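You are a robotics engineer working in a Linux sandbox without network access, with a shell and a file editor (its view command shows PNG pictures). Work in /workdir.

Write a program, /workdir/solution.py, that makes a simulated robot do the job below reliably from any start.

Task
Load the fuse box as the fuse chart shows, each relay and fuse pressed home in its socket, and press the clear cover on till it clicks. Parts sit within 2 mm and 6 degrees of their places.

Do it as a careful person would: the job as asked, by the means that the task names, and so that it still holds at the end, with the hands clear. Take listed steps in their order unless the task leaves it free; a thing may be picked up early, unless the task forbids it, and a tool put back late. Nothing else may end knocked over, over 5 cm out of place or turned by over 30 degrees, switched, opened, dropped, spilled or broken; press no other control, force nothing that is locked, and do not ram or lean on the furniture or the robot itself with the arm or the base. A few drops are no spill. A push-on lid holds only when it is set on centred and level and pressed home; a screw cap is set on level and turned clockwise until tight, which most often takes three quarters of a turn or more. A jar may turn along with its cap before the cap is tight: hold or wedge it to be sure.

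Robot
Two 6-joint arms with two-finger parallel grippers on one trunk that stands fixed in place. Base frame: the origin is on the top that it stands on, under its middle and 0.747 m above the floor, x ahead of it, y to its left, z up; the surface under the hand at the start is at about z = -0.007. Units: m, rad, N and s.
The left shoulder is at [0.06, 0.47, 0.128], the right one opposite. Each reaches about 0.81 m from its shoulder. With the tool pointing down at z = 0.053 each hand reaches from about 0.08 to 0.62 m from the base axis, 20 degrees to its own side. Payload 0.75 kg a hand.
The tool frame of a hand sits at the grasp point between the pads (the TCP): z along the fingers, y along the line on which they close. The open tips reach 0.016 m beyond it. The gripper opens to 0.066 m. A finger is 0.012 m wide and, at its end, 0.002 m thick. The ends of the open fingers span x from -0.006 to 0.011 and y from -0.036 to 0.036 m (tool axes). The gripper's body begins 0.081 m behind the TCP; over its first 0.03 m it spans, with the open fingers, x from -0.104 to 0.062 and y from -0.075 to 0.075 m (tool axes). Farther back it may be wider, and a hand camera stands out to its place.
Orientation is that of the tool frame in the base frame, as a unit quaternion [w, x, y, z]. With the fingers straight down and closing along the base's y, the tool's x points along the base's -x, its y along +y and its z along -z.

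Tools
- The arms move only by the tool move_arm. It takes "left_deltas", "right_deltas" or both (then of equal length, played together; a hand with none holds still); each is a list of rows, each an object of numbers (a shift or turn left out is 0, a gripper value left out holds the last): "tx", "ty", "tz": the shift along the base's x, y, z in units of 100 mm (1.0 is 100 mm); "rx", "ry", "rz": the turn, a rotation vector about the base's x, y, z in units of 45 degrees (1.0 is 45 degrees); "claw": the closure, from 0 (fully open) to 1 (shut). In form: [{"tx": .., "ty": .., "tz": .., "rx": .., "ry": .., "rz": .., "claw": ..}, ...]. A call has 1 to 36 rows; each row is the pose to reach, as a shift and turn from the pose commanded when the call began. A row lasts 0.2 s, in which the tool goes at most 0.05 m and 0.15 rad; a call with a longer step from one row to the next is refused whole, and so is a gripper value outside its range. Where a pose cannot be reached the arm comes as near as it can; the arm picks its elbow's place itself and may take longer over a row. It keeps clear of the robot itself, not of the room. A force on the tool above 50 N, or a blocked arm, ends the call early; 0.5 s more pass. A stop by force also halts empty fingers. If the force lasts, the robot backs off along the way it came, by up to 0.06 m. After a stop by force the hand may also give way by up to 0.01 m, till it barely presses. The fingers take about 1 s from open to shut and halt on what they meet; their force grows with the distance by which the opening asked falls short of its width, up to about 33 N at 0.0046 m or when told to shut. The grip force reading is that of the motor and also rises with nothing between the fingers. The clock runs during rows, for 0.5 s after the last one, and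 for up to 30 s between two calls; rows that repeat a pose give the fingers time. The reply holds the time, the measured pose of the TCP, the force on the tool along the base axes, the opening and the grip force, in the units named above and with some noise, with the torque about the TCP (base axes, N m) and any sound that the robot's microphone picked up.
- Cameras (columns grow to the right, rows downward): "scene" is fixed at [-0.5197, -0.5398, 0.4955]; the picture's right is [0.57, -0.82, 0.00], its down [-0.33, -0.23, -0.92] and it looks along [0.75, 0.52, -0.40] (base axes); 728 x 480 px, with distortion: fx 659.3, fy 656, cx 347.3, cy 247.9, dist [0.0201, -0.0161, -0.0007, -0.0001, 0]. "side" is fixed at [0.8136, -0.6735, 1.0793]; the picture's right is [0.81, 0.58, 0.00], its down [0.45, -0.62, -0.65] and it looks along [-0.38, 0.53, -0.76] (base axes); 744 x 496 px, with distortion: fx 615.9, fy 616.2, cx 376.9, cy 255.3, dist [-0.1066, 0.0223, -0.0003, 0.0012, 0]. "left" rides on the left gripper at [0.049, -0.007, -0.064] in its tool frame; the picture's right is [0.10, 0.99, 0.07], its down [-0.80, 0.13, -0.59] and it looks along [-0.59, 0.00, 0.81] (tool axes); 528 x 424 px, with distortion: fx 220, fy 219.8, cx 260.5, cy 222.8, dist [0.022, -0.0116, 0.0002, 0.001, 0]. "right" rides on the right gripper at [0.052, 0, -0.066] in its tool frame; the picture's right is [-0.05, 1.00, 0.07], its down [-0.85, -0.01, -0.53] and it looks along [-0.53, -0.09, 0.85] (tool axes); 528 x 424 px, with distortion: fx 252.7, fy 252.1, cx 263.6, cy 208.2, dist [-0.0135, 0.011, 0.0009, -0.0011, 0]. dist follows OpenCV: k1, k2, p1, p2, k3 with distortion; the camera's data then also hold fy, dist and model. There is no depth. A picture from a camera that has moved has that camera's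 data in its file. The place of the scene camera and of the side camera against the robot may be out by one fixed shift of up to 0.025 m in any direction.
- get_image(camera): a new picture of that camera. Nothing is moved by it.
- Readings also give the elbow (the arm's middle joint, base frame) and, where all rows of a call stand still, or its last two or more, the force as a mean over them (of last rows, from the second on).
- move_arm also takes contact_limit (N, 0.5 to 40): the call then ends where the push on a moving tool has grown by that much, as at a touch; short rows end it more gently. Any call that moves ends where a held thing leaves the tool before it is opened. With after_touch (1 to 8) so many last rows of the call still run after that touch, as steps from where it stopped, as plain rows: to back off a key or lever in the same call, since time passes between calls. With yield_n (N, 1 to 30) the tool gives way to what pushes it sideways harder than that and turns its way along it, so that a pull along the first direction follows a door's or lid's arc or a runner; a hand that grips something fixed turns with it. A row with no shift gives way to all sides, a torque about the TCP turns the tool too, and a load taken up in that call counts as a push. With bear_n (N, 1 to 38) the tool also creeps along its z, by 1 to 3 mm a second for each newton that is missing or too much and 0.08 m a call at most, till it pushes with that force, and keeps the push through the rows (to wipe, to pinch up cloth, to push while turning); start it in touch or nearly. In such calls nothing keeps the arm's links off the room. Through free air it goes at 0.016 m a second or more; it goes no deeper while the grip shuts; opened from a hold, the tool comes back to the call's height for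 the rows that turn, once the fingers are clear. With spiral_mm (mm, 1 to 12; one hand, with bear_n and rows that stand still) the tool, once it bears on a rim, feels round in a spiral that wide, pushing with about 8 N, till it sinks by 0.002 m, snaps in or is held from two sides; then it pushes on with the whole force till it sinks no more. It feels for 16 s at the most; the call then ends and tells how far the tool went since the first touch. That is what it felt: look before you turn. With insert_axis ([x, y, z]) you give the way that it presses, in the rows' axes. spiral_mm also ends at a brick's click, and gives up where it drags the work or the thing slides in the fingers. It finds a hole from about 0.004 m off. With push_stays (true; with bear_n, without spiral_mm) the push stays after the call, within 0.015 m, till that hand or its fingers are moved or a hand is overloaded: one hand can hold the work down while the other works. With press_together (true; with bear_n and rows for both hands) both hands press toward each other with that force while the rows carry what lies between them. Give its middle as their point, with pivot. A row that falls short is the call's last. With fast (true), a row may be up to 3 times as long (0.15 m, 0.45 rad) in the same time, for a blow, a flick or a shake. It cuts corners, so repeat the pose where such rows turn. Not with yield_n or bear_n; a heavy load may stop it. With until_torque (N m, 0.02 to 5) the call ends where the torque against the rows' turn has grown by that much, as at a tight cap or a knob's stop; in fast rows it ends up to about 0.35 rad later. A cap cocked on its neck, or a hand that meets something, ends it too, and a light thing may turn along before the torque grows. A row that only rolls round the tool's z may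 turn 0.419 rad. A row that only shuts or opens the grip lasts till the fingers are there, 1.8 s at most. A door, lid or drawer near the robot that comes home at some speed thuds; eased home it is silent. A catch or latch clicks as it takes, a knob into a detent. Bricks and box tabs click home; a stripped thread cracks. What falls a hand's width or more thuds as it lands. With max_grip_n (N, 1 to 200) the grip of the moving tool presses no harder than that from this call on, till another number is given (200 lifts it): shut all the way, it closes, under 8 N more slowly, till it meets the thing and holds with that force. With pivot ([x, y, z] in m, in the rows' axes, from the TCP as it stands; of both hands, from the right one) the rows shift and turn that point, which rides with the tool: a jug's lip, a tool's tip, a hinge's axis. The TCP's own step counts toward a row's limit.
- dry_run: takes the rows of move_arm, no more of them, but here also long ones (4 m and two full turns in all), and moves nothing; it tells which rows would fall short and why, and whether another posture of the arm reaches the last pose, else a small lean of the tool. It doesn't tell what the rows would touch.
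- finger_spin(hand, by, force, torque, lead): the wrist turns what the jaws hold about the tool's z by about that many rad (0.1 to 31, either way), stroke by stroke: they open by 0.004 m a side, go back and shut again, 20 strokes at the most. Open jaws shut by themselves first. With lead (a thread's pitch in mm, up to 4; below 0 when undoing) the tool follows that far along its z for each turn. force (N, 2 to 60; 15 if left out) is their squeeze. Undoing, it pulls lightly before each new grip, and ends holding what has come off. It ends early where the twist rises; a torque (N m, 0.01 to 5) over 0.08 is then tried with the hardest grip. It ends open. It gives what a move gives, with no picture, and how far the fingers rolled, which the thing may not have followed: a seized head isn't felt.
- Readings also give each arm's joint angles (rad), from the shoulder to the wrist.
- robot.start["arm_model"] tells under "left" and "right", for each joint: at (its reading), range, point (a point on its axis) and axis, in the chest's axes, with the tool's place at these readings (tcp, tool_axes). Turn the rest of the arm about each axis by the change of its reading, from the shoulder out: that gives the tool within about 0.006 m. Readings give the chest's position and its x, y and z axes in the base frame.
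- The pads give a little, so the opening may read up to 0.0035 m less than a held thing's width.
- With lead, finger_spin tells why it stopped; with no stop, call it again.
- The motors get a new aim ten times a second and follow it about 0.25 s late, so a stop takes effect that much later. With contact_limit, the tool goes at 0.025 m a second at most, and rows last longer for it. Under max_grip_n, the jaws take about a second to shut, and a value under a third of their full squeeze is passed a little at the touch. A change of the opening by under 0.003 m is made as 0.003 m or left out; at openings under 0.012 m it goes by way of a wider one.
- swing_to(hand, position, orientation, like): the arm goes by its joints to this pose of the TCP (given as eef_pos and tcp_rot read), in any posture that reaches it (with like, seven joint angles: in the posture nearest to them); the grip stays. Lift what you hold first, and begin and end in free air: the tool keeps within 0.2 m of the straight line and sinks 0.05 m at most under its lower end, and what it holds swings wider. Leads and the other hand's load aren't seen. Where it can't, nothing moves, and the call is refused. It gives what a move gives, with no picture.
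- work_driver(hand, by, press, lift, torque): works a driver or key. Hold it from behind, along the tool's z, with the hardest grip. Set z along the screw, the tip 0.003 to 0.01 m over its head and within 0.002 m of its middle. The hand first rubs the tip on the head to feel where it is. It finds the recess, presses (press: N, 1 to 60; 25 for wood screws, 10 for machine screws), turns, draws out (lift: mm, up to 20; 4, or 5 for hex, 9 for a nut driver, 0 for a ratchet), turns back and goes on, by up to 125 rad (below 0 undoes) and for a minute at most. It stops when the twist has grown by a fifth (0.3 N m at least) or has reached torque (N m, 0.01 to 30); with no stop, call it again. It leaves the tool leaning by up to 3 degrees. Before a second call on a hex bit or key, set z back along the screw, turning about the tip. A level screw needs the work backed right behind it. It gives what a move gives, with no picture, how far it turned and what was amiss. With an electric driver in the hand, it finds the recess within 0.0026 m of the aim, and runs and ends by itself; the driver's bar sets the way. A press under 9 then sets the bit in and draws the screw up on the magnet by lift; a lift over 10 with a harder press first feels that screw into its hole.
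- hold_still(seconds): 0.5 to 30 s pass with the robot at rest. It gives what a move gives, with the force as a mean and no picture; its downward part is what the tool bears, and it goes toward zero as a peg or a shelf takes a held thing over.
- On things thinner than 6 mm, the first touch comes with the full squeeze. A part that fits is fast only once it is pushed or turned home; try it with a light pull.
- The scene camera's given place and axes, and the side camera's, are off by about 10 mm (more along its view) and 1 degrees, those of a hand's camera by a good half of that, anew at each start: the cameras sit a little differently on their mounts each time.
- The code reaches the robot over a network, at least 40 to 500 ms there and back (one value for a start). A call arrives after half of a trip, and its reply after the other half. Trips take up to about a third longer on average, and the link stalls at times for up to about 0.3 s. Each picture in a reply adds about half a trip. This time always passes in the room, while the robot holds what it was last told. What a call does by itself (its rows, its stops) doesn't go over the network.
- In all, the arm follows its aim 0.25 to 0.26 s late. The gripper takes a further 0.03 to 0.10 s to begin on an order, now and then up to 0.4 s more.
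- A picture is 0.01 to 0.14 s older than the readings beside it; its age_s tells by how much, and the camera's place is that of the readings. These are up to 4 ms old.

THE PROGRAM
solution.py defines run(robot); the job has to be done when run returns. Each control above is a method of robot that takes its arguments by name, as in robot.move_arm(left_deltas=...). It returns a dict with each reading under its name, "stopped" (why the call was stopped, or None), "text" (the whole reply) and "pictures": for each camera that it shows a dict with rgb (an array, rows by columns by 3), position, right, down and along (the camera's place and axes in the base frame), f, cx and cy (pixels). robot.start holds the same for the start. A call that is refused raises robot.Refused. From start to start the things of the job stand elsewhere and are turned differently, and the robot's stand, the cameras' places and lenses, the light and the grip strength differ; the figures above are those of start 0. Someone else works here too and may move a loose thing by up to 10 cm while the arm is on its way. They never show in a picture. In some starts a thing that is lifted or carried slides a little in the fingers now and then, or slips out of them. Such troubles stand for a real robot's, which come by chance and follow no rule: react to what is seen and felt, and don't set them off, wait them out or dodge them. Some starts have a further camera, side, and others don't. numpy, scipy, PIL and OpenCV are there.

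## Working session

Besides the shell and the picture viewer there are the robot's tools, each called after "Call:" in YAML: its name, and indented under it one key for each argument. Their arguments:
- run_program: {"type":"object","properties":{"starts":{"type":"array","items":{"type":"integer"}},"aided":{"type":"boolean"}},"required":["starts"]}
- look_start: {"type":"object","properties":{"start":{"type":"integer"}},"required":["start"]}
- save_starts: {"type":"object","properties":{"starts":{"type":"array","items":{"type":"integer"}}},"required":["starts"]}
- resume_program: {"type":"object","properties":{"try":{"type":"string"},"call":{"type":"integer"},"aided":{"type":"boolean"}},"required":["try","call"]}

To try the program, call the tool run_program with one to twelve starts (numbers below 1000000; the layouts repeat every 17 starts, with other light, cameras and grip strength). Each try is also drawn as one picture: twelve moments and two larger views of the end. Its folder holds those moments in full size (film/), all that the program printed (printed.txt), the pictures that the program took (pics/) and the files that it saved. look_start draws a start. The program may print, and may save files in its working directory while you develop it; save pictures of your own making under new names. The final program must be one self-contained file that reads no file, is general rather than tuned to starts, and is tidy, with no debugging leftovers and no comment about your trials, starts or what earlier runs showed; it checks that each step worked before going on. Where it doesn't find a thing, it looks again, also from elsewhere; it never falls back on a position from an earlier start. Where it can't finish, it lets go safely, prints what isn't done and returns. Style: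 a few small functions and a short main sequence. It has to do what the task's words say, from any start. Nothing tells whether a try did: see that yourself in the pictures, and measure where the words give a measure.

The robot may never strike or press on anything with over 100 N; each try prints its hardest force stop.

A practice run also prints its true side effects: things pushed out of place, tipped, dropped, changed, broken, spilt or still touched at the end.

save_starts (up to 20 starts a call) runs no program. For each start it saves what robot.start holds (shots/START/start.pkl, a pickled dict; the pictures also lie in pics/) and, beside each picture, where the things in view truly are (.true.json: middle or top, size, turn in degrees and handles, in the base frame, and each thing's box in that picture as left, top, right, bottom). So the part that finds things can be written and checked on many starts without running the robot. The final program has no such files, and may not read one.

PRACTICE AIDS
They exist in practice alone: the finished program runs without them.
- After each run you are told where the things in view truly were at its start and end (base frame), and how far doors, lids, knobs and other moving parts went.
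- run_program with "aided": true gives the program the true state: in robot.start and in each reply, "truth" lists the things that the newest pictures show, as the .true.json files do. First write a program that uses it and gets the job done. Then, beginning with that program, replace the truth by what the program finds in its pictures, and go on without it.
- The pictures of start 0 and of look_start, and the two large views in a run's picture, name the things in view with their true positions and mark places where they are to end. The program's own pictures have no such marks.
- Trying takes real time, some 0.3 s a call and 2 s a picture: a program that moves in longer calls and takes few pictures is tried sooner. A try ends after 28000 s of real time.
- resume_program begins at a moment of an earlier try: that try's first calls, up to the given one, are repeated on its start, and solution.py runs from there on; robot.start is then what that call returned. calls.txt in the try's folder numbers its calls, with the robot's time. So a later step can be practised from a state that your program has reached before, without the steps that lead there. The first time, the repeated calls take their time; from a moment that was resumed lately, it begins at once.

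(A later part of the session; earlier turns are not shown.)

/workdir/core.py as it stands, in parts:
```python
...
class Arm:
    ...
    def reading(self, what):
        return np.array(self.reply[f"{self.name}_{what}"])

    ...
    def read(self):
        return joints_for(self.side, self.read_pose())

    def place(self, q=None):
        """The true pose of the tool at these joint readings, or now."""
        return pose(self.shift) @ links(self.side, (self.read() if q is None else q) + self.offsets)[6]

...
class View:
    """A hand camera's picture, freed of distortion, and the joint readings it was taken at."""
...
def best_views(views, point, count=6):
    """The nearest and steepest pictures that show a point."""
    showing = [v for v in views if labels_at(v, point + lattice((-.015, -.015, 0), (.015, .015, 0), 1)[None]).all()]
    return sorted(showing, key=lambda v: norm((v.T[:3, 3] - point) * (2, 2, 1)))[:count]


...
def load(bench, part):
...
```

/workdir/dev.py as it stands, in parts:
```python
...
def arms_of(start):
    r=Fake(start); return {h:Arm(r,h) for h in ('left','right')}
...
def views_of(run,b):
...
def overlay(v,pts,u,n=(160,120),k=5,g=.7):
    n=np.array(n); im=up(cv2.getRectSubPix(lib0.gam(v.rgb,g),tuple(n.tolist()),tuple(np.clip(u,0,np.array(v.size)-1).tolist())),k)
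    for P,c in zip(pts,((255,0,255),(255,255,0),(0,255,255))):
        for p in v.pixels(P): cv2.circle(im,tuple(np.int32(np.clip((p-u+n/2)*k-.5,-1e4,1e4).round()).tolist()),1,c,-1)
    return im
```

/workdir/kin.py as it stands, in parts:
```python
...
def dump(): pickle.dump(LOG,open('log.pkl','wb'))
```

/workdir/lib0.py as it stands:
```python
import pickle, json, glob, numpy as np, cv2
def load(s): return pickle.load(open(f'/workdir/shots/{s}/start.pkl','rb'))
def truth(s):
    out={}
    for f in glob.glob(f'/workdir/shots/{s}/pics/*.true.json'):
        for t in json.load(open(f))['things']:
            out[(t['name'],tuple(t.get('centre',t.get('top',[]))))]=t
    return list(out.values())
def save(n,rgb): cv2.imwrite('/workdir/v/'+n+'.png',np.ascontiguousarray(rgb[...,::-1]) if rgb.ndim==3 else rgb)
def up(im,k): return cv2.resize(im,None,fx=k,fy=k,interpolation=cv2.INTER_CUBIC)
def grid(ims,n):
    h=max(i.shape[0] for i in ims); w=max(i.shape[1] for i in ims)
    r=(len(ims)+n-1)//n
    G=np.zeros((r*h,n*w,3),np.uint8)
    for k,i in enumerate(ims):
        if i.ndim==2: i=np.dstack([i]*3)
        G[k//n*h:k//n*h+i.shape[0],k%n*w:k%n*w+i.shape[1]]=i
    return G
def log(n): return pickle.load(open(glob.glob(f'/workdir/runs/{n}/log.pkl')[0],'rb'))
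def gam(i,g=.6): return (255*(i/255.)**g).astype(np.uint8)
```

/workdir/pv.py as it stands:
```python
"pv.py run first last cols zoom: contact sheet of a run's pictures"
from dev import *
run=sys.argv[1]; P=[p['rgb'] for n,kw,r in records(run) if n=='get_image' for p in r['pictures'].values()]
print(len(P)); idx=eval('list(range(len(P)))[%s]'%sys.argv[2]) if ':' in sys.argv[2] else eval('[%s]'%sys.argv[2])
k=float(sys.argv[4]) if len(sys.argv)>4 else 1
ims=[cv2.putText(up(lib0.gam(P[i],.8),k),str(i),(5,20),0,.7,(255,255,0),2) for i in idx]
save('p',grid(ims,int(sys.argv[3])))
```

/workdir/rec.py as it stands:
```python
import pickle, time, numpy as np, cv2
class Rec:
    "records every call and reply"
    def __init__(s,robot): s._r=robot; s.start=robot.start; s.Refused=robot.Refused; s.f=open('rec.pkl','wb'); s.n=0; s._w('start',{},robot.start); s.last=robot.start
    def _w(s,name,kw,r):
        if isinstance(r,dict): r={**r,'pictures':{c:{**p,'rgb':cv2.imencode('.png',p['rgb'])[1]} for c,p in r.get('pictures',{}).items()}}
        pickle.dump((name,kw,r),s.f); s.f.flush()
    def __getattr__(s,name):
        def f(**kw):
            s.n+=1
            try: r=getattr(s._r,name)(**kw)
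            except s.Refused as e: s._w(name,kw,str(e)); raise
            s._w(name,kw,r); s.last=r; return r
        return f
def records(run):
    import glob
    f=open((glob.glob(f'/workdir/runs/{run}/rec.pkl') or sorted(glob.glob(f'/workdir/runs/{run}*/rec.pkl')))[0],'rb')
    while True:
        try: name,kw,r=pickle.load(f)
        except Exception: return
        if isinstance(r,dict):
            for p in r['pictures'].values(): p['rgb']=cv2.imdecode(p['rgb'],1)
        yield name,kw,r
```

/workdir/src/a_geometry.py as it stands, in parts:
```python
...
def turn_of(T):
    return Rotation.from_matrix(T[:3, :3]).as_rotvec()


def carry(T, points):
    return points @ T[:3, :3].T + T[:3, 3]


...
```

View /workdir/v/p.png

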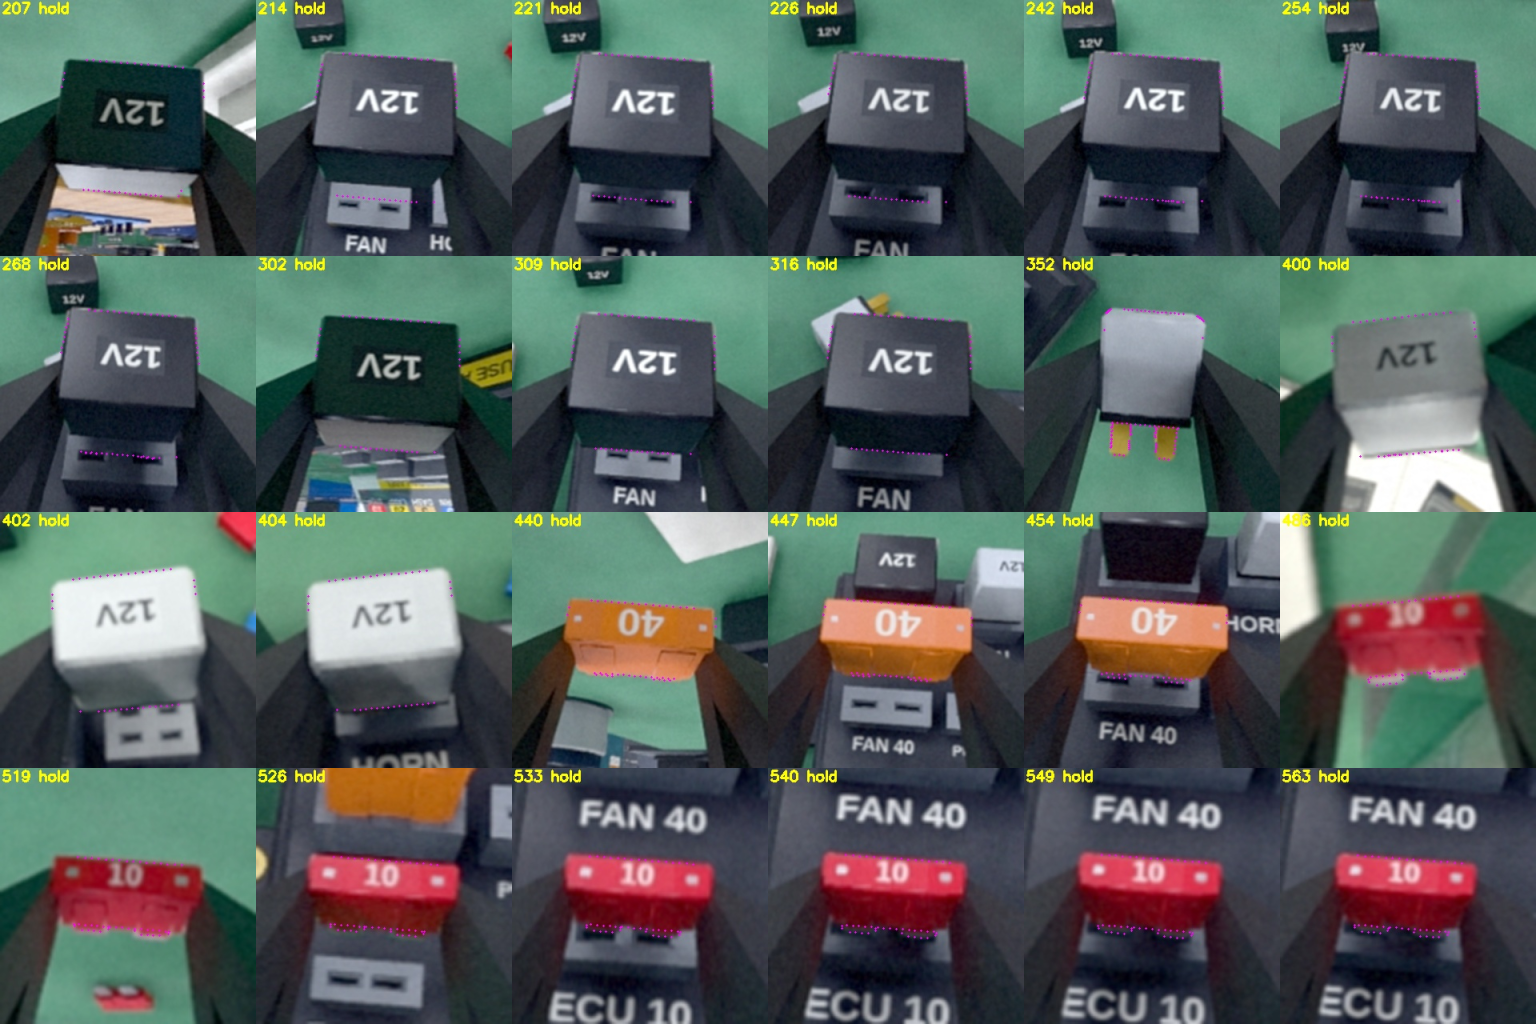

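```bash
cd /workdir && export OMP_NUM_THREADS=1 && python - <<'E'
from dev import *
last=None
for n,(name,kw,r) in enumerate(records('016_start11')):
    if isinstance(r,dict) and 'left_eef_pos' in r: last=r
    if isinstance(r,dict) and r.get('truth'):
        for t in r['truth']:
            if 'large' in t['name'] and abs(t['yaw']+150)<2: print(n,last['time'],np.round(last['left_eef_pos'],2),np.round(t['centre'],3),end=' | ')
E
python pv.py 016_start8 -4: 2 1.4
```

```text
0 0.0 [0.34 0.1  0.22] [0.434 0.114 0.003] | 1 1.3 [0.34 0.1  0.22] [0.434 0.114 0.003] | 2 2.1 [0.34 0.1  0.22] [0.434 0.114 0.003] | 3 4.5 [0.34 0.1  0.22] [0.434 0.114 0.003] | 4 4.5 [0.34 0.1  0.22] [0.434 0.114 0.003] | 5 7.5 [0.08 0.26 0.2 ] [0.434 0.114 0.003] | 6 7.5 [0.08 0.26 0.2 ] [0.434 0.114 0.003] | 7 9.4 [0.15 0.06 0.19] [0.434 0.114 0.003] | 8 9.4 [0.15 0.06 0.19] [0.434 0.114 0.003] | 9 11.1 [0.31 0.04 0.2 ] [0.434 0.114 0.003] | 10 11.1 [0.31 0.04 0.2 ] [0.434 0.114 0.003] | 11 12.0 [0.31 0.04 0.2 ] [0.434 0.114 0.003] | 12 12.0 [0.31 0.04 0.2 ] [0.434 0.114 0.003] | 13 12.9 [0.31 0.04 0.2 ] [0.434 0.114 0.003] | 14 12.9 [0.31 0.04 0.2 ] [0.434 0.114 0.003] | 15 13.7 [0.31 0.04 0.2 ] [0.434 0.114 0.003] | 16 15.5 [0.49 0.11 0.2 ] [0.434 0.114 0.003] | 17 15.5 [0.49 0.11 0.2 ] [0.434 0.114 0.003] | 18 16.4 [0.49 0.11 0.2 ] [0.434 0.114 0.003] | 19 16.4 [0.49 0.11 0.2 ] [0.434 0.114 0.003] | 20 18.1 [0.5  0.25 0.2 ] [0.434 0.114 0.003] | 21 18.1 [0.5  0.25 0.2 ] [0.434 0.114 0.003] | 22 19.0 [0.5  0.25 0.2 ] [0.434 0.114 0.003] | 23 19.0 [0.5  0.25 0.2 ] [0.434 0.114 0.003] | 24 21.1 [0.31 0.2  0.2 ] [0.434 0.114 0.003] | 25 21.1 [0.31 0.2  0.2 ] [0.434 0.114 0.003] | 26 21.1 [0.31 0.2  0.2 ] [0.434 0.114 0.003] | 27 22.8 [0.23 0.36 0.2 ] [0.434 0.114 0.003] | 28 22.8 [0.23 0.36 0.2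 ] [0.434 0.114 0.003] | 29 24.5 [0.36 0.43 0.2 ] [0.434 0.114 0.003] | 30 24.5 [0.36 0.43 0.2 ] [0.434 0.114 0.003] | 31 26.2 [0.47 0.38 0.27] [0.434 0.114 0.003] | 32 26.2 [0.47 0.38 0.27] [0.434 0.114 0.003] | 33 28.9 [0.33 0.04 0.26] [0.434 0.114 0.003] | 34 28.9 [0.33 0.04 0.26] [0.434 0.114 0.003] | 35 37.0 [ 0.34 -0.03  0.16] [0.434 0.114 0.003] | 36 37.0 [ 0.34 -0.03  0.16] [0.434 0.114 0.003] | 37 37.9 [ 0.34 -0.03  0.16] [0.434 0.114 0.003] | 38 37.9 [ 0.34 -0.03  0.16] [0.434 0.114 0.003] | 39 38.7 [ 0.34 -0.03  0.16] [0.434 0.114 0.003] | 40 38.7 [ 0.34 -0.03  0.16] [0.434 0.114 0.003] | 41 39.6 [ 0.34 -0.03  0.16] [0.434 0.114 0.003] | 42 42.0 [0.3  0.01 0.19] [0.434 0.114 0.003] | 43 42.0 [0.3  0.01 0.19] [0.434 0.114 0.003] | 44 42.9 [0.3  0.01 0.19] [0.434 0.114 0.003] | 45 42.9 [0.3  0.01 0.19] [0.434 0.114 0.003] | 46 43.8 [0.3  0.01 0.19] [0.434 0.114 0.003] | 47 43.8 [0.3  0.01 0.19] [0.434 0.114 0.003] | 48 44.6 [0.3  0.01 0.19] [0.434 0.114 0.003] | 49 46.8 [0.38 0.01 0.2 ] [0.434 0.114 0.003] | 50 46.8 [0.38 0.01 0.2 ] [0.434 0.114 0.003] | 51 47.7 [0.38 0.01 0.2 ] [0.434 0.114 0.003] | 52 47.7 [0.38 0.01 0.2 ] [0.434 0.114 0.003] | 53 48.6 [0.38 0.01 0.2 ] [0.434 0.114 0.003] | 54 48.6 [0.38 0.01 0.2 ] [0.434 0.114 0.003] | 55 49.5 [0.38 0.01 0.2 ] [0.434 0.114 0.003] | 56 51.9 [ 0.32 -0.05  0.18] [0.434 0.114 0.003] | 57 51.9 [ 0.32 -0.05  0.18] [0.434 0.114 0.003] | 58 53.8 [0.33 0.04 0.21] [0.434 0.114 0.003] | 59 53.8 [0.33 0.04 0.21] [0.434 0.114 0.003] | 60 55.7 [ 0.32 -0.03  0.2 ] [0.434 0.114 0.003] | 61 55.7 [ 0.32 -0.03  0.2 ] [0.434 0.114 0.003] | 62 58.1 [0.42 0.01 0.16] [0.434 0.114 0.003] | 63 58.1 [0.42 0.01 0.16] [0.434 0.114 0.003] | 64 59.0 [0.42 0.01 0.16] [0.434 0.114 0.003] | 65 59.0 [0.42 0.01 0.16] [0.434 0.114 0.003] | 66 59.9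 [0.42 0.01 0.16] [0.434 0.114 0.003] | 67 59.9 [0.42 0.01 0.16] [0.434 0.114 0.003] | 68 60.8 [0.42 0.01 0.16] [0.434 0.114 0.003] | 69 62.8 [0.34 0.08 0.23] [0.434 0.114 0.003] | 70 62.8 [0.34 0.08 0.23] [0.434 0.114 0.003] | 71 63.8 [0.34 0.09 0.23] [0.434 0.114 0.003] | 72 63.8 [0.34 0.09 0.23] [0.434 0.114 0.003] | 73 64.6 [0.34 0.09 0.23] [0.434 0.114 0.003] | 74 64.6 [0.34 0.09 0.23] [0.434 0.114 0.003] | 75 65.5 [0.34 0.09 0.23] [0.434 0.114 0.003] | 76 67.5 [0.39 0.02 0.2 ] [0.434 0.114 0.003] | 77 67.5 [0.39 0.02 0.2 ] [0.434 0.114 0.003] | 78 71.1 [0.27 0.47 0.2 ] [0.434 0.114 0.003] | 79 71.1 [0.27 0.47 0.2 ] [0.434 0.114 0.003] | 80 74.1 [0.27 0.47 0.2 ] [0.434 0.114 0.003] | 81 74.1 [0.27 0.47 0.2 ] [0.434 0.114 0.003] | 82 76.0 [0.27 0.47 0.2 ] [0.434 0.114 0.003] | 83 76.0 [0.27 0.47 0.2 ] [0.434 0.114 0.003] | 84 77.9 [0.27 0.47 0.2 ] [0.434 0.114 0.003] | 85 77.9 [0.27 0.47 0.2 ] [0.434 0.114 0.003] | 86 78.8 [0.27 0.47 0.2 ] [0.434 0.114 0.003] | 87 78.8 [0.27 0.47 0.2 ] [0.434 0.114 0.003] | 88 79.7 [0.27 0.47 0.2 ] [0.434 0.114 0.003] | 89 79.7 [0.27 0.47 0.2 ] [0.434 0.114 0.003] | 90 80.6 [0.27 0.47 0.2 ] [0.434 0.114 0.003] | 91 82.4 [0.27 0.47 0.2 ] [0.434 0.114 0.003] | 92 82.4 [0.27 0.47 0.2 ] [0.434 0.114 0.003] | 93 84.1 [0.27 0.47 0.2 ] [0.434 0.114 0.003] | 94 84.1 [0.27 0.47 0.2 ] [0.434 0.114 0.003] | 95 86.0 [0.27 0.47 0.2 ] [0.434 0.114 0.003] | 96 86.0 [0.27 0.47 0.2 ] [0.434 0.114 0.003] | 97 86.0 [0.27 0.47 0.2 ] [0.434 0.114 0.003] | 98 87.8 [0.27 0.47 0.2 ] [0.434 0.114 0.003] | 99 87.8 [0.27 0.47 0.2 ] [0.434 0.114 0.003] | 100 89.5 [0.27 0.47 0.2 ] [0.434 0.114 0.003] | 101 89.5 [0.27 0.47 0.2 ] [0.434 0.114 0.003] | 102 90.4 [0.27 0.47 0.2 ] [0.434 0.114 0.003] | 103 90.4 [0.27 0.47 0.2 ] [0.434 0.114 0.003] | 104 91.3 [0.27 0.47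 0.2 ] [0.434 0.114 0.003] | 105 91.3 [0.27 0.47 0.2 ] [0.434 0.114 0.003] | 106 92.2 [0.27 0.47 0.2 ] [0.434 0.114 0.003] | 107 94.6 [0.27 0.47 0.2 ] [0.434 0.114 0.003] | 108 94.6 [0.27 0.47 0.2 ] [0.434 0.114 0.003] | 109 95.6 [0.27 0.47 0.2 ] [0.434 0.114 0.003] | 110 95.6 [0.27 0.47 0.2 ] [0.434 0.114 0.003] | 111 99.3 [0.27 0.47 0.2 ] [0.434 0.114 0.003] | 112 99.3 [0.27 0.47 0.2 ] [0.434 0.114 0.003] | 113 100.2 [0.27 0.47 0.2 ] [0.434 0.114 0.003] | 114 100.2 [0.27 0.47 0.2 ] [0.434 0.114 0.003] | 115 101.1 [0.27 0.47 0.2 ] [0.434 0.114 0.003] | 116 101.1 [0.27 0.47 0.2 ] [0.434 0.114 0.003] | 117 101.9 [0.27 0.47 0.2 ] [0.434 0.114 0.003] | 118 104.4 [0.27 0.47 0.2 ] [0.434 0.114 0.003] | 119 104.4 [0.27 0.47 0.2 ] [0.434 0.114 0.003] | 120 105.3 [0.27 0.47 0.2 ] [0.434 0.114 0.003] | 121 105.3 [0.27 0.47 0.2 ] [0.434 0.114 0.003] | 122 108.2 [0.27 0.47 0.2 ] [0.434 0.114 0.003] | 123 108.2 [0.27 0.47 0.2 ] [0.434 0.114 0.003] | 124 110.5 [0.27 0.47 0.2 ] [0.434 0.114 0.003] | 125 110.5 [0.27 0.47 0.2 ] [0.434 0.114 0.003] | 126 112.7 [0.27 0.47 0.2 ] [0.434 0.114 0.003] | 127 112.7 [0.27 0.47 0.2 ] [0.434 0.114 0.003] | 128 114.8 [0.27 0.47 0.2 ] [0.434 0.114 0.003] | 129 114.8 [0.27 0.47 0.2 ] [0.434 0.114 0.003] | 130 115.7 [0.27 0.47 0.2 ] [0.434 0.114 0.003] | 131 115.7 [0.27 0.47 0.2 ] [0.434 0.114 0.003] | 132 118.4 [0.27 0.47 0.2 ] [0.434 0.114 0.003] | 133 118.4 [0.27 0.47 0.2 ] [0.434 0.114 0.003] | 134 119.3 [0.27 0.47 0.2 ] [0.434 0.114 0.003] | 135 119.3 [0.27 0.47 0.2 ] [0.434 0.114 0.003] | 136 120.2 [0.27 0.47 0.2 ] [0.434 0.114 0.003] | 137 120.2 [0.27 0.47 0.2 ] [0.434 0.114 0.003] | 138 121.0 [0.27 0.47 0.2 ] [0.434 0.114 0.003] | 139 123.0 [0.27 0.47 0.2 ] [0.434 0.114 0.003] | 140 123.0 [0.27 0.47 0.2 ] [0.434 0.114 0.003] | 141 123.9 [0.27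 0.47 0.2 ] [0.434 0.114 0.003] | 142 123.9 [0.27 0.47 0.2 ] [0.434 0.114 0.003] | 143 124.7 [0.27 0.47 0.2 ] [0.434 0.114 0.003] | 144 124.7 [0.27 0.47 0.2 ] [0.434 0.114 0.003] | 145 125.6 [0.27 0.47 0.2 ] [0.434 0.114 0.003] | 146 127.6 [0.27 0.47 0.2 ] [0.434 0.114 0.003] | 147 127.6 [0.27 0.47 0.2 ] [0.434 0.114 0.003] | 148 128.5 [0.27 0.47 0.2 ] [0.434 0.114 0.003] | 149 128.5 [0.27 0.47 0.2 ] [0.434 0.114 0.003] | 150 129.4 [0.27 0.47 0.2 ] [0.434 0.114 0.003] | 151 129.4 [0.27 0.47 0.2 ] [0.434 0.114 0.003] | 152 130.2 [0.27 0.47 0.2 ] [0.434 0.114 0.003] | 153 166.0 [0.27 0.47 0.2 ] [0.434 0.114 0.003] | 154 168.2 [0.5  0.41 0.07] [0.434 0.114 0.003] | 155 168.2 [0.5  0.41 0.07] [0.434 0.114 0.003] | 156 170.9 [0.49 0.36 0.05] [0.434 0.114 0.003] | 157 170.9 [0.49 0.36 0.05] [0.434 0.114 0.003] | 158 176.3 [0.47 0.4  0.06] [0.434 0.114 0.003] | 159 177.7 [0.46 0.4  0.04] [0.434 0.114 0.003] | 160 178.9 [0.46 0.4  0.04] [0.434 0.114 0.003] | 161 180.0 [0.47 0.4  0.04] [0.434 0.114 0.003] | 162 180.0 [0.47 0.4  0.04] [0.434 0.114 0.003] | 163 181.7 [0.47 0.4  0.02] [0.434 0.114 0.003] | 164 182.9 [0.46 0.4  0.02] [0.434 0.114 0.003] | 165 184.1 [0.46 0.4  0.02] [0.434 0.114 0.003] | 166 185.3 [0.47 0.4  0.03] [0.434 0.114 0.003] | 167 186.2 [0.47 0.4  0.03] [0.434 0.114 0.003] | 168 187.8 [0.46 0.4  0.06] [0.434 0.114 0.003] | 169 187.8 [0.46 0.4  0.06] [0.434 0.114 0.003] | 170 195.2 [ 0.46 -0.06  0.12] [0.434 0.114 0.003] | 171 195.2 [ 0.46 -0.06  0.12] [0.434 0.114 0.003] | 172 197.1 [ 0.47 -0.06  0.08] [0.434 0.114 0.003] | 173 197.1 [ 0.47 -0.06  0.08] [0.434 0.114 0.003] | 174 198.0 [ 0.47 -0.06  0.08] [0.434 0.114 0.003] | 175 198.0 [ 0.47 -0.06  0.08] [0.434 0.114 0.003] | 176 198.8 [ 0.47 -0.06  0.08] [0.434 0.114 0.003] | 177 198.8 [ 0.47 -0.06  0.08] [0.434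 0.114 0.003] | 178 199.7 [ 0.47 -0.06  0.08] [0.434 0.114 0.003] | 179 201.1 [ 0.47 -0.06  0.08] [0.434 0.114 0.003] | 180 202.3 [ 0.47 -0.06  0.08] [0.434 0.114 0.003] | 181 203.4 [ 0.47 -0.06  0.08] [0.434 0.114 0.003] | 182 204.8 [ 0.47 -0.06  0.08] [0.434 0.114 0.003] | 183 206.8 [ 0.47 -0.06  0.08] [0.434 0.114 0.003] | 184 208.5 [ 0.47 -0.06  0.07] [0.434 0.114 0.003] | 185 211.3 [ 0.47 -0.06  0.07] [0.434 0.114 0.003] | 186 215.7 [ 0.47 -0.06  0.07] [0.434 0.114 0.003] | 187 217.5 [ 0.47 -0.06  0.07] [0.434 0.114 0.003] | 188 218.4 [ 0.47 -0.06  0.06] [0.434 0.114 0.003] | 189 220.6 [ 0.46 -0.06  0.12] [0.434 0.114 0.003] | 190 226.1 [0.41 0.07 0.07] [0.434 0.114 0.003] | 191 226.1 [0.41 0.07 0.07] [0.434 0.114 0.003] | 192 227.0 [0.41 0.07 0.07] [0.434 0.114 0.003] | 193 227.0 [0.41 0.07 0.07] [0.434 0.114 0.003] | 194 227.9 [0.41 0.07 0.07] [0.434 0.114 0.003] | 195 227.9 [0.41 0.07 0.07] [0.434 0.114 0.003] | 196 228.8 [0.41 0.07 0.07] [0.434 0.114 0.003] | 197 230.9 [0.36 0.03 0.09] [0.434 0.114 0.003] | 198 230.9 [0.36 0.03 0.09] [0.434 0.114 0.003] | 199 231.8 [0.36 0.03 0.09] [0.434 0.114 0.003] | 200 231.8 [0.36 0.03 0.09] [0.434 0.114 0.003] | 201 232.7 [0.36 0.03 0.09] [0.434 0.114 0.003] | 202 232.7 [0.36 0.03 0.09] [0.434 0.114 0.003] | 203 233.6 [0.36 0.03 0.09] [0.434 0.114 0.003] | 204 238.2 [0.36 0.09 0.05] [0.434 0.114 0.003] | 205 239.5 [0.36 0.09 0.03] [0.434 0.114 0.003] | 206 240.7 [0.36 0.09 0.03] [0.434 0.114 0.003] | 207 240.7 [0.36 0.09 0.03] [0.434 0.114 0.003] | 208 242.2 [0.36 0.09 0.02] [0.434 0.114 0.003] | 209 243.4 [0.36 0.09 0.02] [0.434 0.114 0.003] | 210 244.6 [0.36 0.09 0.02] [0.434 0.114 0.003] | 211 245.8 [0.36 0.09 0.02] [0.434 0.114 0.003] | 212 246.9 [0.36 0.09 0.02] [0.434 0.114 0.003] | 213 248.7 [0.36 0.09 0.05] [0.434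 0.114 0.003] | 214 248.7 [0.36 0.09 0.05] [0.434 0.114 0.003] | 215 253.6 [ 0.42 -0.06  0.12] [0.434 0.114 0.003] | 216 253.6 [ 0.42 -0.06  0.12] [0.434 0.114 0.003] | 217 254.5 [ 0.42 -0.06  0.12] [0.434 0.114 0.003] | 218 254.5 [ 0.42 -0.06  0.12] [0.434 0.114 0.003] | 219 255.4 [ 0.42 -0.06  0.12] [0.434 0.114 0.003] | 220 255.4 [ 0.42 -0.06  0.12] [0.434 0.114 0.003] | 221 256.3 [ 0.42 -0.06  0.12] [0.434 0.114 0.003] | 222 258.1 [ 0.43 -0.06  0.08] [0.434 0.114 0.003] | 223 258.1 [ 0.43 -0.06  0.08] [0.434 0.114 0.003] | 224 259.8 [ 0.43 -0.06  0.08] [0.434 0.114 0.003] | 225 260.9 [ 0.43 -0.06  0.08] [0.434 0.114 0.003] | 226 262.1 [ 0.42 -0.06  0.08] [0.434 0.114 0.003] | 227 263.3 [ 0.43 -0.06  0.08] [0.434 0.114 0.003] | 228 265.0 [ 0.43 -0.06  0.07] [0.434 0.114 0.003] | 229 267.0 [ 0.43 -0.06  0.07] [0.434 0.114 0.003] | 230 270.2 [ 0.43 -0.06  0.07] [0.434 0.114 0.003] | 231 274.2 [ 0.43 -0.06  0.06] [0.434 0.114 0.003] | 232 276.0 [ 0.43 -0.06  0.06] [0.434 0.114 0.003] | 233 276.9 [ 0.42 -0.06  0.06] [0.434 0.114 0.003] | 234 279.1 [ 0.42 -0.06  0.11] [0.434 0.114 0.003] | 235 284.4 [0.47 0.12 0.07] [0.402 0.122 0.003] | 236 284.4 [0.47 0.12 0.07] [0.382 0.128 0.003] | 237 286.7 [0.44 0.08 0.06] [0.382 0.128 0.003] | 238 286.7 [0.44 0.08 0.06] [0.382 0.128 0.003] | 239 287.5 [0.44 0.08 0.06] [0.382 0.128 0.003] | 240 287.5 [0.44 0.08 0.06] [0.382 0.128 0.003] | 241 288.4 [0.44 0.08 0.06] [0.382 0.128 0.003] | 242 288.4 [0.44 0.08 0.06] [0.382 0.128 0.003] | 243 289.3 [0.44 0.08 0.06] [0.382 0.128 0.003] | 244 291.1 [0.44 0.08 0.11] [0.382 0.128 0.003] | 245 293.7 [0.14 0.25 0.18] [0.382 0.128 0.003] | 246 293.7 [0.14 0.25 0.18] [0.382 0.128 0.003] | 247 294.6 [0.14 0.26 0.18] [0.382 0.128 0.003] | 248 294.6 [0.14 0.26 0.18] [0.382 0.128 0.003] | 249 296.5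 [0.18 0.06 0.18] [0.382 0.128 0.003] | 250 296.5 [0.18 0.06 0.18] [0.382 0.128 0.003] | 251 298.2 [0.34 0.06 0.19] [0.382 0.128 0.003] | 252 298.2 [0.34 0.06 0.19] [0.382 0.128 0.003] | 253 299.1 [0.34 0.06 0.19] [0.382 0.128 0.003] | 254 299.1 [0.34 0.06 0.19] [0.382 0.128 0.003] | 255 300.0 [0.34 0.06 0.19] [0.382 0.128 0.003] | 256 300.0 [0.34 0.06 0.19] [0.382 0.128 0.003] | 257 300.8 [0.34 0.06 0.19] [0.382 0.128 0.003] | 258 302.4 [0.49 0.1  0.19] [0.382 0.128 0.003] | 259 302.4 [0.49 0.1  0.19] [0.382 0.128 0.003] | 260 303.3 [0.49 0.1  0.19] [0.382 0.128 0.003] | 261 303.3 [0.49 0.1  0.19] [0.382 0.128 0.003] | 262 305.0 [0.52 0.26 0.19] [0.382 0.128 0.003] | 263 305.0 [0.52 0.26 0.19] [0.382 0.128 0.003] | 264 306.7 [0.38 0.19 0.17] [0.382 0.128 0.003] | 265 306.7 [0.38 0.19 0.17] [0.382 0.128 0.003] | 266 307.6 [0.38 0.19 0.17] [0.382 0.128 0.003] | 267 307.6 [0.38 0.19 0.17] [0.382 0.128 0.003] | 268 308.5 [0.38 0.19 0.17] [0.382 0.128 0.003] | 269 308.5 [0.38 0.19 0.17] [0.382 0.128 0.003] | 270 310.4 [0.3  0.35 0.17] [0.382 0.128 0.003] | 271 310.4 [0.3  0.35 0.17] [0.382 0.128 0.003] | 272 311.2 [0.3  0.35 0.17] [0.382 0.128 0.003] | 273 311.2 [0.3  0.35 0.17] [0.382 0.128 0.003] | 274 312.9 [0.42 0.42 0.16] [0.382 0.128 0.003] | 275 312.9 [0.42 0.42 0.16] [0.382 0.128 0.003] | 276 313.8 [0.42 0.42 0.16] [0.382 0.128 0.003] | 277 313.8 [0.42 0.42 0.16] [0.382 0.128 0.003] | 278 315.5 [0.54 0.42 0.18] [0.382 0.128 0.003] | 279 315.5 [0.54 0.42 0.18] [0.382 0.128 0.003] | 280 318.0 [0.27 0.47 0.2 ] [0.382 0.128 0.003] | 281 321.0 [0.27 0.47 0.2 ] [0.382 0.128 0.003] | 282 321.0 [0.27 0.47 0.2 ] [0.382 0.128 0.003] | 283 322.9 [0.27 0.47 0.2 ] [0.382 0.128 0.003] | 284 322.9 [0.27 0.47 0.2 ] [0.382 0.128 0.003] | 285 324.5 [0.27 0.47 0.2 ] [0.382 0.128 0.003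] | 286 324.5 [0.27 0.47 0.2 ] [0.382 0.128 0.003] | 287 326.2 [0.27 0.47 0.2 ] [0.382 0.128 0.003] | 288 326.2 [0.27 0.47 0.2 ] [0.382 0.128 0.003] | 289 327.1 [0.27 0.47 0.2 ] [0.382 0.128 0.003] | 290 327.1 [0.27 0.47 0.2 ] [0.382 0.128 0.003] | 291 328.0 [0.27 0.47 0.2 ] [0.382 0.128 0.003] | 292 328.0 [0.27 0.47 0.2 ] [0.382 0.128 0.003] | 293 328.9 [0.27 0.47 0.2 ] [0.382 0.128 0.003] | 294 330.5 [0.27 0.47 0.2 ] [0.382 0.128 0.003] | 295 330.5 [0.27 0.47 0.2 ] [0.382 0.128 0.003] | 296 331.3 [0.27 0.47 0.2 ] [0.382 0.128 0.003] | 297 331.3 [0.27 0.47 0.2 ] [0.382 0.128 0.003] | 298 332.2 [0.27 0.47 0.2 ] [0.382 0.128 0.003] | 299 332.2 [0.27 0.47 0.2 ] [0.382 0.128 0.003] | 300 333.1 [0.27 0.47 0.2 ] [0.382 0.128 0.003] | 301 334.7 [0.27 0.47 0.2 ] [0.382 0.128 0.003] | 302 334.7 [0.27 0.47 0.2 ] [0.382 0.128 0.003] | 303 335.6 [0.27 0.47 0.2 ] [0.382 0.128 0.003] | 304 335.6 [0.27 0.47 0.2 ] [0.382 0.128 0.003] | 305 336.4 [0.27 0.47 0.2 ] [0.382 0.128 0.003] | 306 336.4 [0.27 0.47 0.2 ] [0.382 0.128 0.003] | 307 337.3 [0.27 0.47 0.2 ] [0.382 0.128 0.003] | 308 339.1 [0.27 0.47 0.2 ] [0.382 0.128 0.003] | 309 339.1 [0.27 0.47 0.2 ] [0.382 0.128 0.003] | 310 340.8 [0.27 0.47 0.2 ] [0.382 0.128 0.003] | 311 340.8 [0.27 0.47 0.2 ] [0.382 0.128 0.003] | 312 342.5 [0.27 0.47 0.2 ] [0.382 0.128 0.003] | 313 342.5 [0.27 0.47 0.2 ] [0.382 0.128 0.003] | 190
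```

View /workdir/v/p.png

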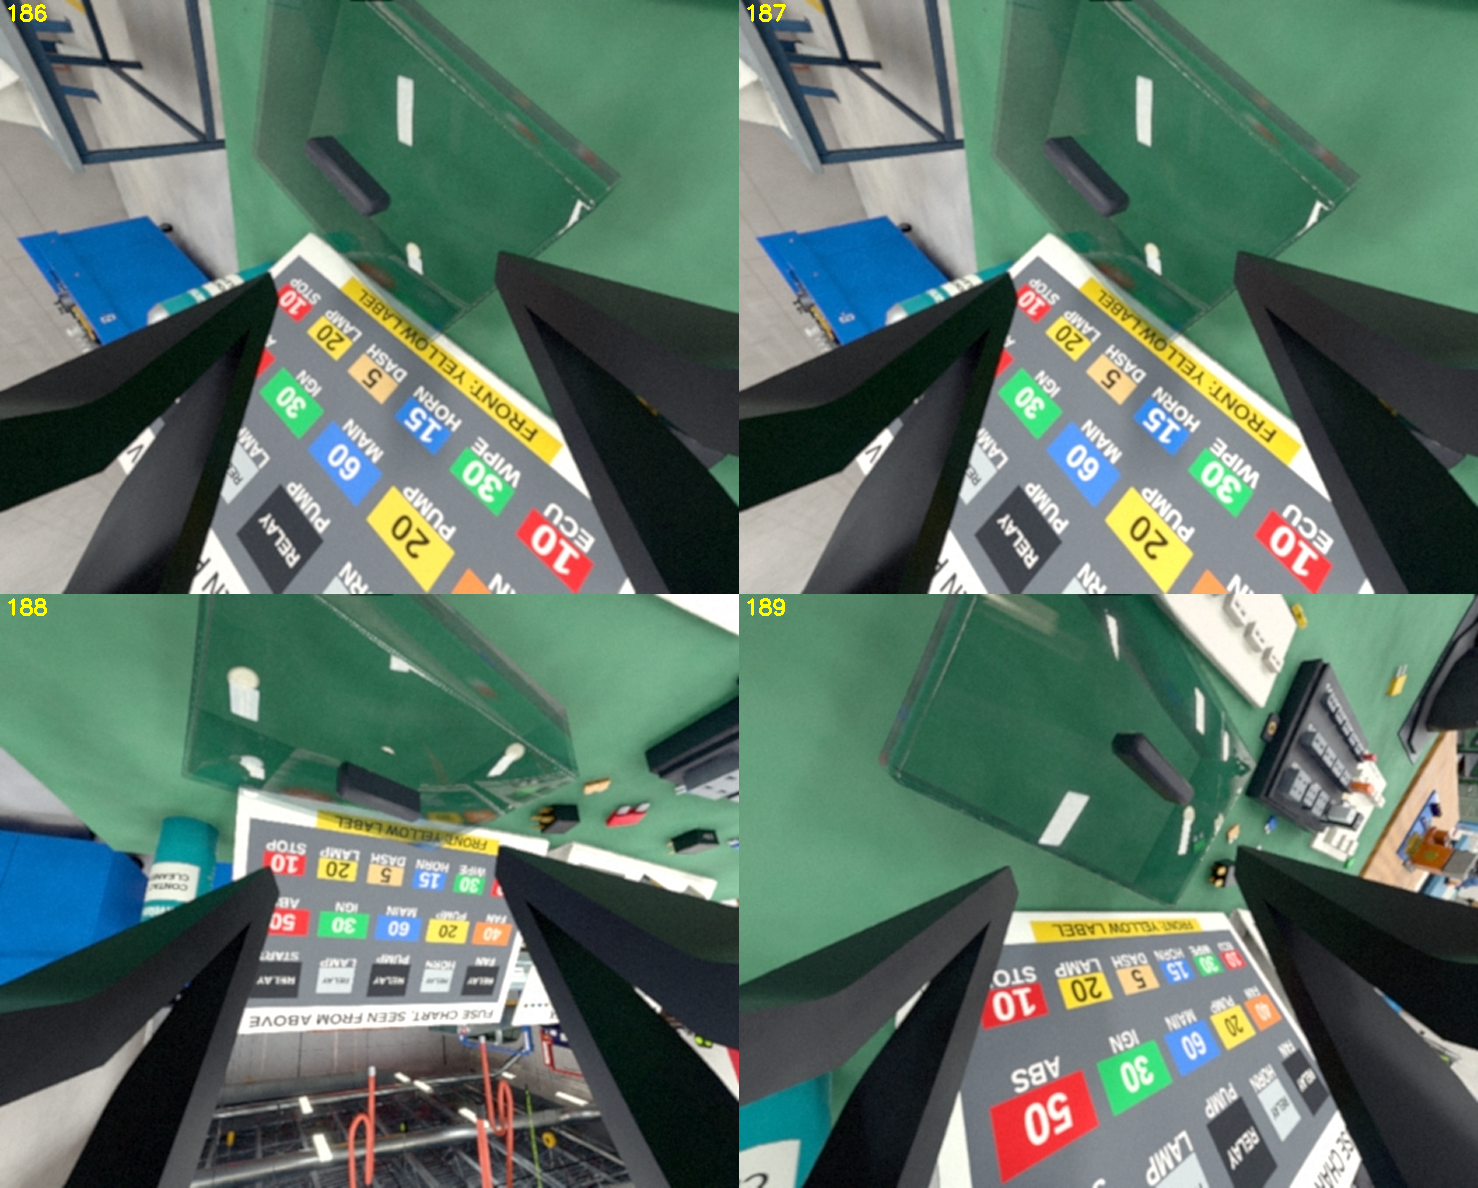

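```bash
cd /workdir && export OMP_NUM_THREADS=1 && ls runs/016_start8/*.pkl; python - <<'E'
from dev import *
for run in ('016_start8','016_start2'):
  rows=[];prev=None
  for n,(name,kw,r) in enumerate(records(run)):
    if name=='start': A=arms_of(r)
    if not isinstance(r,dict): continue
    if name=='get_image':
        a=A[kw['camera']]; v=View(a,r['pictures'][kw['camera']]); D=inv(a.place())@a.place(v.q)
        rows.append((n,norm(D[:3,3])*1e3,norm(turn_of(D))*1e3,abs(v.q-a.read()).max()*1e3, norm((v.T-prev.T)[:3,3])*1e3 if prev else 99)); prev=v
        if n<6: print({k:v for k,v in r.items() if k not in('pictures','truth')}, {k:v for k,v in r['pictures'][kw['camera']].items() if k!='rgb'}, a.reading('tcp_rot'),a.reading('eef_pos'))
    elif 'left_eef_pos' in r:
        for a in A.values(): a.reply=r
  R=np.array(rows); print(np.percentile(R[:,1:4],[10,50,90,99,100],axis=0)); print(np.percentile(R[R[:,4]<10,4],[10,50,75,90,99]),(R[:,4]<10).sum())
E
```

```text
runs/016_start8/rec.pkl
runs/016_start8/s180.pkl
runs/016_start8/s326.pkl
runs/016_start8/s415.pkl
runs/016_start8/s463.pkl
runs/016_start8/s572.pkl
runs/016_start8/s584.pkl
[[ 0.1672  1.7926  1.7942]
 [ 0.382   2.8317  3.3075]
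 [ 0.573   3.9371  7.2874]
 [ 0.8667  4.7619 10.7561]
 [ 1.3749  4.7619 12.3106]]
[0.     0.     0.     0.1496 5.5044] 110
[[ 0.2988  1.8615  2.5695]
 [ 0.4814  3.0857  4.3045]
 [ 0.7067  4.9859  7.4399]
 [ 0.8547  6.1366 14.3235]
 [ 1.7572  7.9097 14.7797]]
[0.     0.     0.     0.     0.1965] 83
```

```bash
cd /workdir && export OMP_NUM_THREADS=1 && python - <<'E'
from dev import *
for run in ('016_start8','016_start2','016_start11'):
  rows={'left':[],'right':[]}
  for n,(name,kw,r) in enumerate(records(run)):
    if name=='start': A=arms_of(r)
    if not isinstance(r,dict): continue
    if name=='get_image':
        a=A[kw['camera']]; v=View(a,r['pictures'][kw['camera']]); D=inv(a.place())@a.place(v.q)
        rows[a.name].append(np.r_[D[:3,3],turn_of(D)]*1e3); last=r
    elif 'left_eef_pos' in r:
        for a in A.values(): a.reply=r
  for h,R in rows.items(): print(run,h,np.median(R,0).round(2),np.std(R,0).round(2))
print({k:v for k,v in last.items() if k not in('pictures','truth')}, {k:v for p in last['pictures'].values() for k,v in p.items() if k!='rgb'}, a.reading('tcp_rot'),a.reading('eef_pos'),a.reading('joint angles'))
E
```

```text
016_start8 left [-0.07  0.06  0.2  -0.43  1.94  1.16] [0.19 0.16 0.2  1.18 1.11 0.83]
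016_start8 right [ 0.07 -0.19  0.2   2.42 -0.09  1.32] [0.21 0.17 0.16 1.09 1.12 0.8 ]
016_start2 left [-0.04  0.41 -0.04  0.97  2.44  0.78] [0.18 0.15 0.18 1.32 1.29 0.88]
016_start2 right [ 0.15  0.14 -0.25  1.94  1.01  0.33] [0.28 0.18 0.26 1.4  2.06 0.95]
016_start11 left [ 0.17 -0.01  0.41  0.07  0.1   0.49] [0.23 0.2  0.15 1.24 1.18 1.08]
016_start11 right [ 0.07  0.1  -0.36  0.53 -0.92 -1.74] [0.18 0.17 0.18 1.1  0.98 0.83]
{'stopped': None, 'text': 'taken', 'taken': ''} {'position': array([ 0.5056, -0.4374,  0.2685]), 'right': array([-0.0812,  0.9865,  0.142 ]), 'down': array([0.9526, 0.0349, 0.3023]), 'along': array([ 0.2932,  0.1599, -0.9426]), 'f': 203.7, 'cx': 266.2, 'cy': 219.1, 'fy': 203.7, 'dist': array([ 0.0003,  0.0081,  0.0006, -0.0011,  0.    ]), 'model': 'radial', 'age_s': 0.018} [-0.124 -0.074  0.988  0.048] [ 0.5377 -0.4297  0.1965] [ 0.047  0.688  0.     0.658  0.099  2.047 -0.07 ]
```

```bash
cd /workdir && export OMP_NUM_THREADS=1 && python - <<'E'
from dev import *
b=pickle.load(open('runs/016_start8/s584.pkl','rb')); V=views_of('016_start8',b)
U=[v for i,v in enumerate(V) if i==0 or norm(v.T-V[i-1].T)>1e-3]
pickle.dump((b,U),open('/tmp/c8.pkl','wb'))
C=[v for v in U if v.n>572][:2]+best_views([v for v in U if v.n<180],b.cover.T[:3,3],2)
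print(b.cover.T,b.scale)
save('p',grid([overlay(v,[carry(b.cover.T,b.cover.edges[0])],np.array([264,212]),(528,424),1.45) for v in C],2))
E
```

```text
[[ 0.2553 -0.9669  0.      0.4   ]
 [ 0.9669  0.2553 -0.0004 -0.3139]
 [ 0.0004  0.0001  1.     -0.0035]
 [ 0.      0.      0.      1.    ]] 1.080172329914817
```

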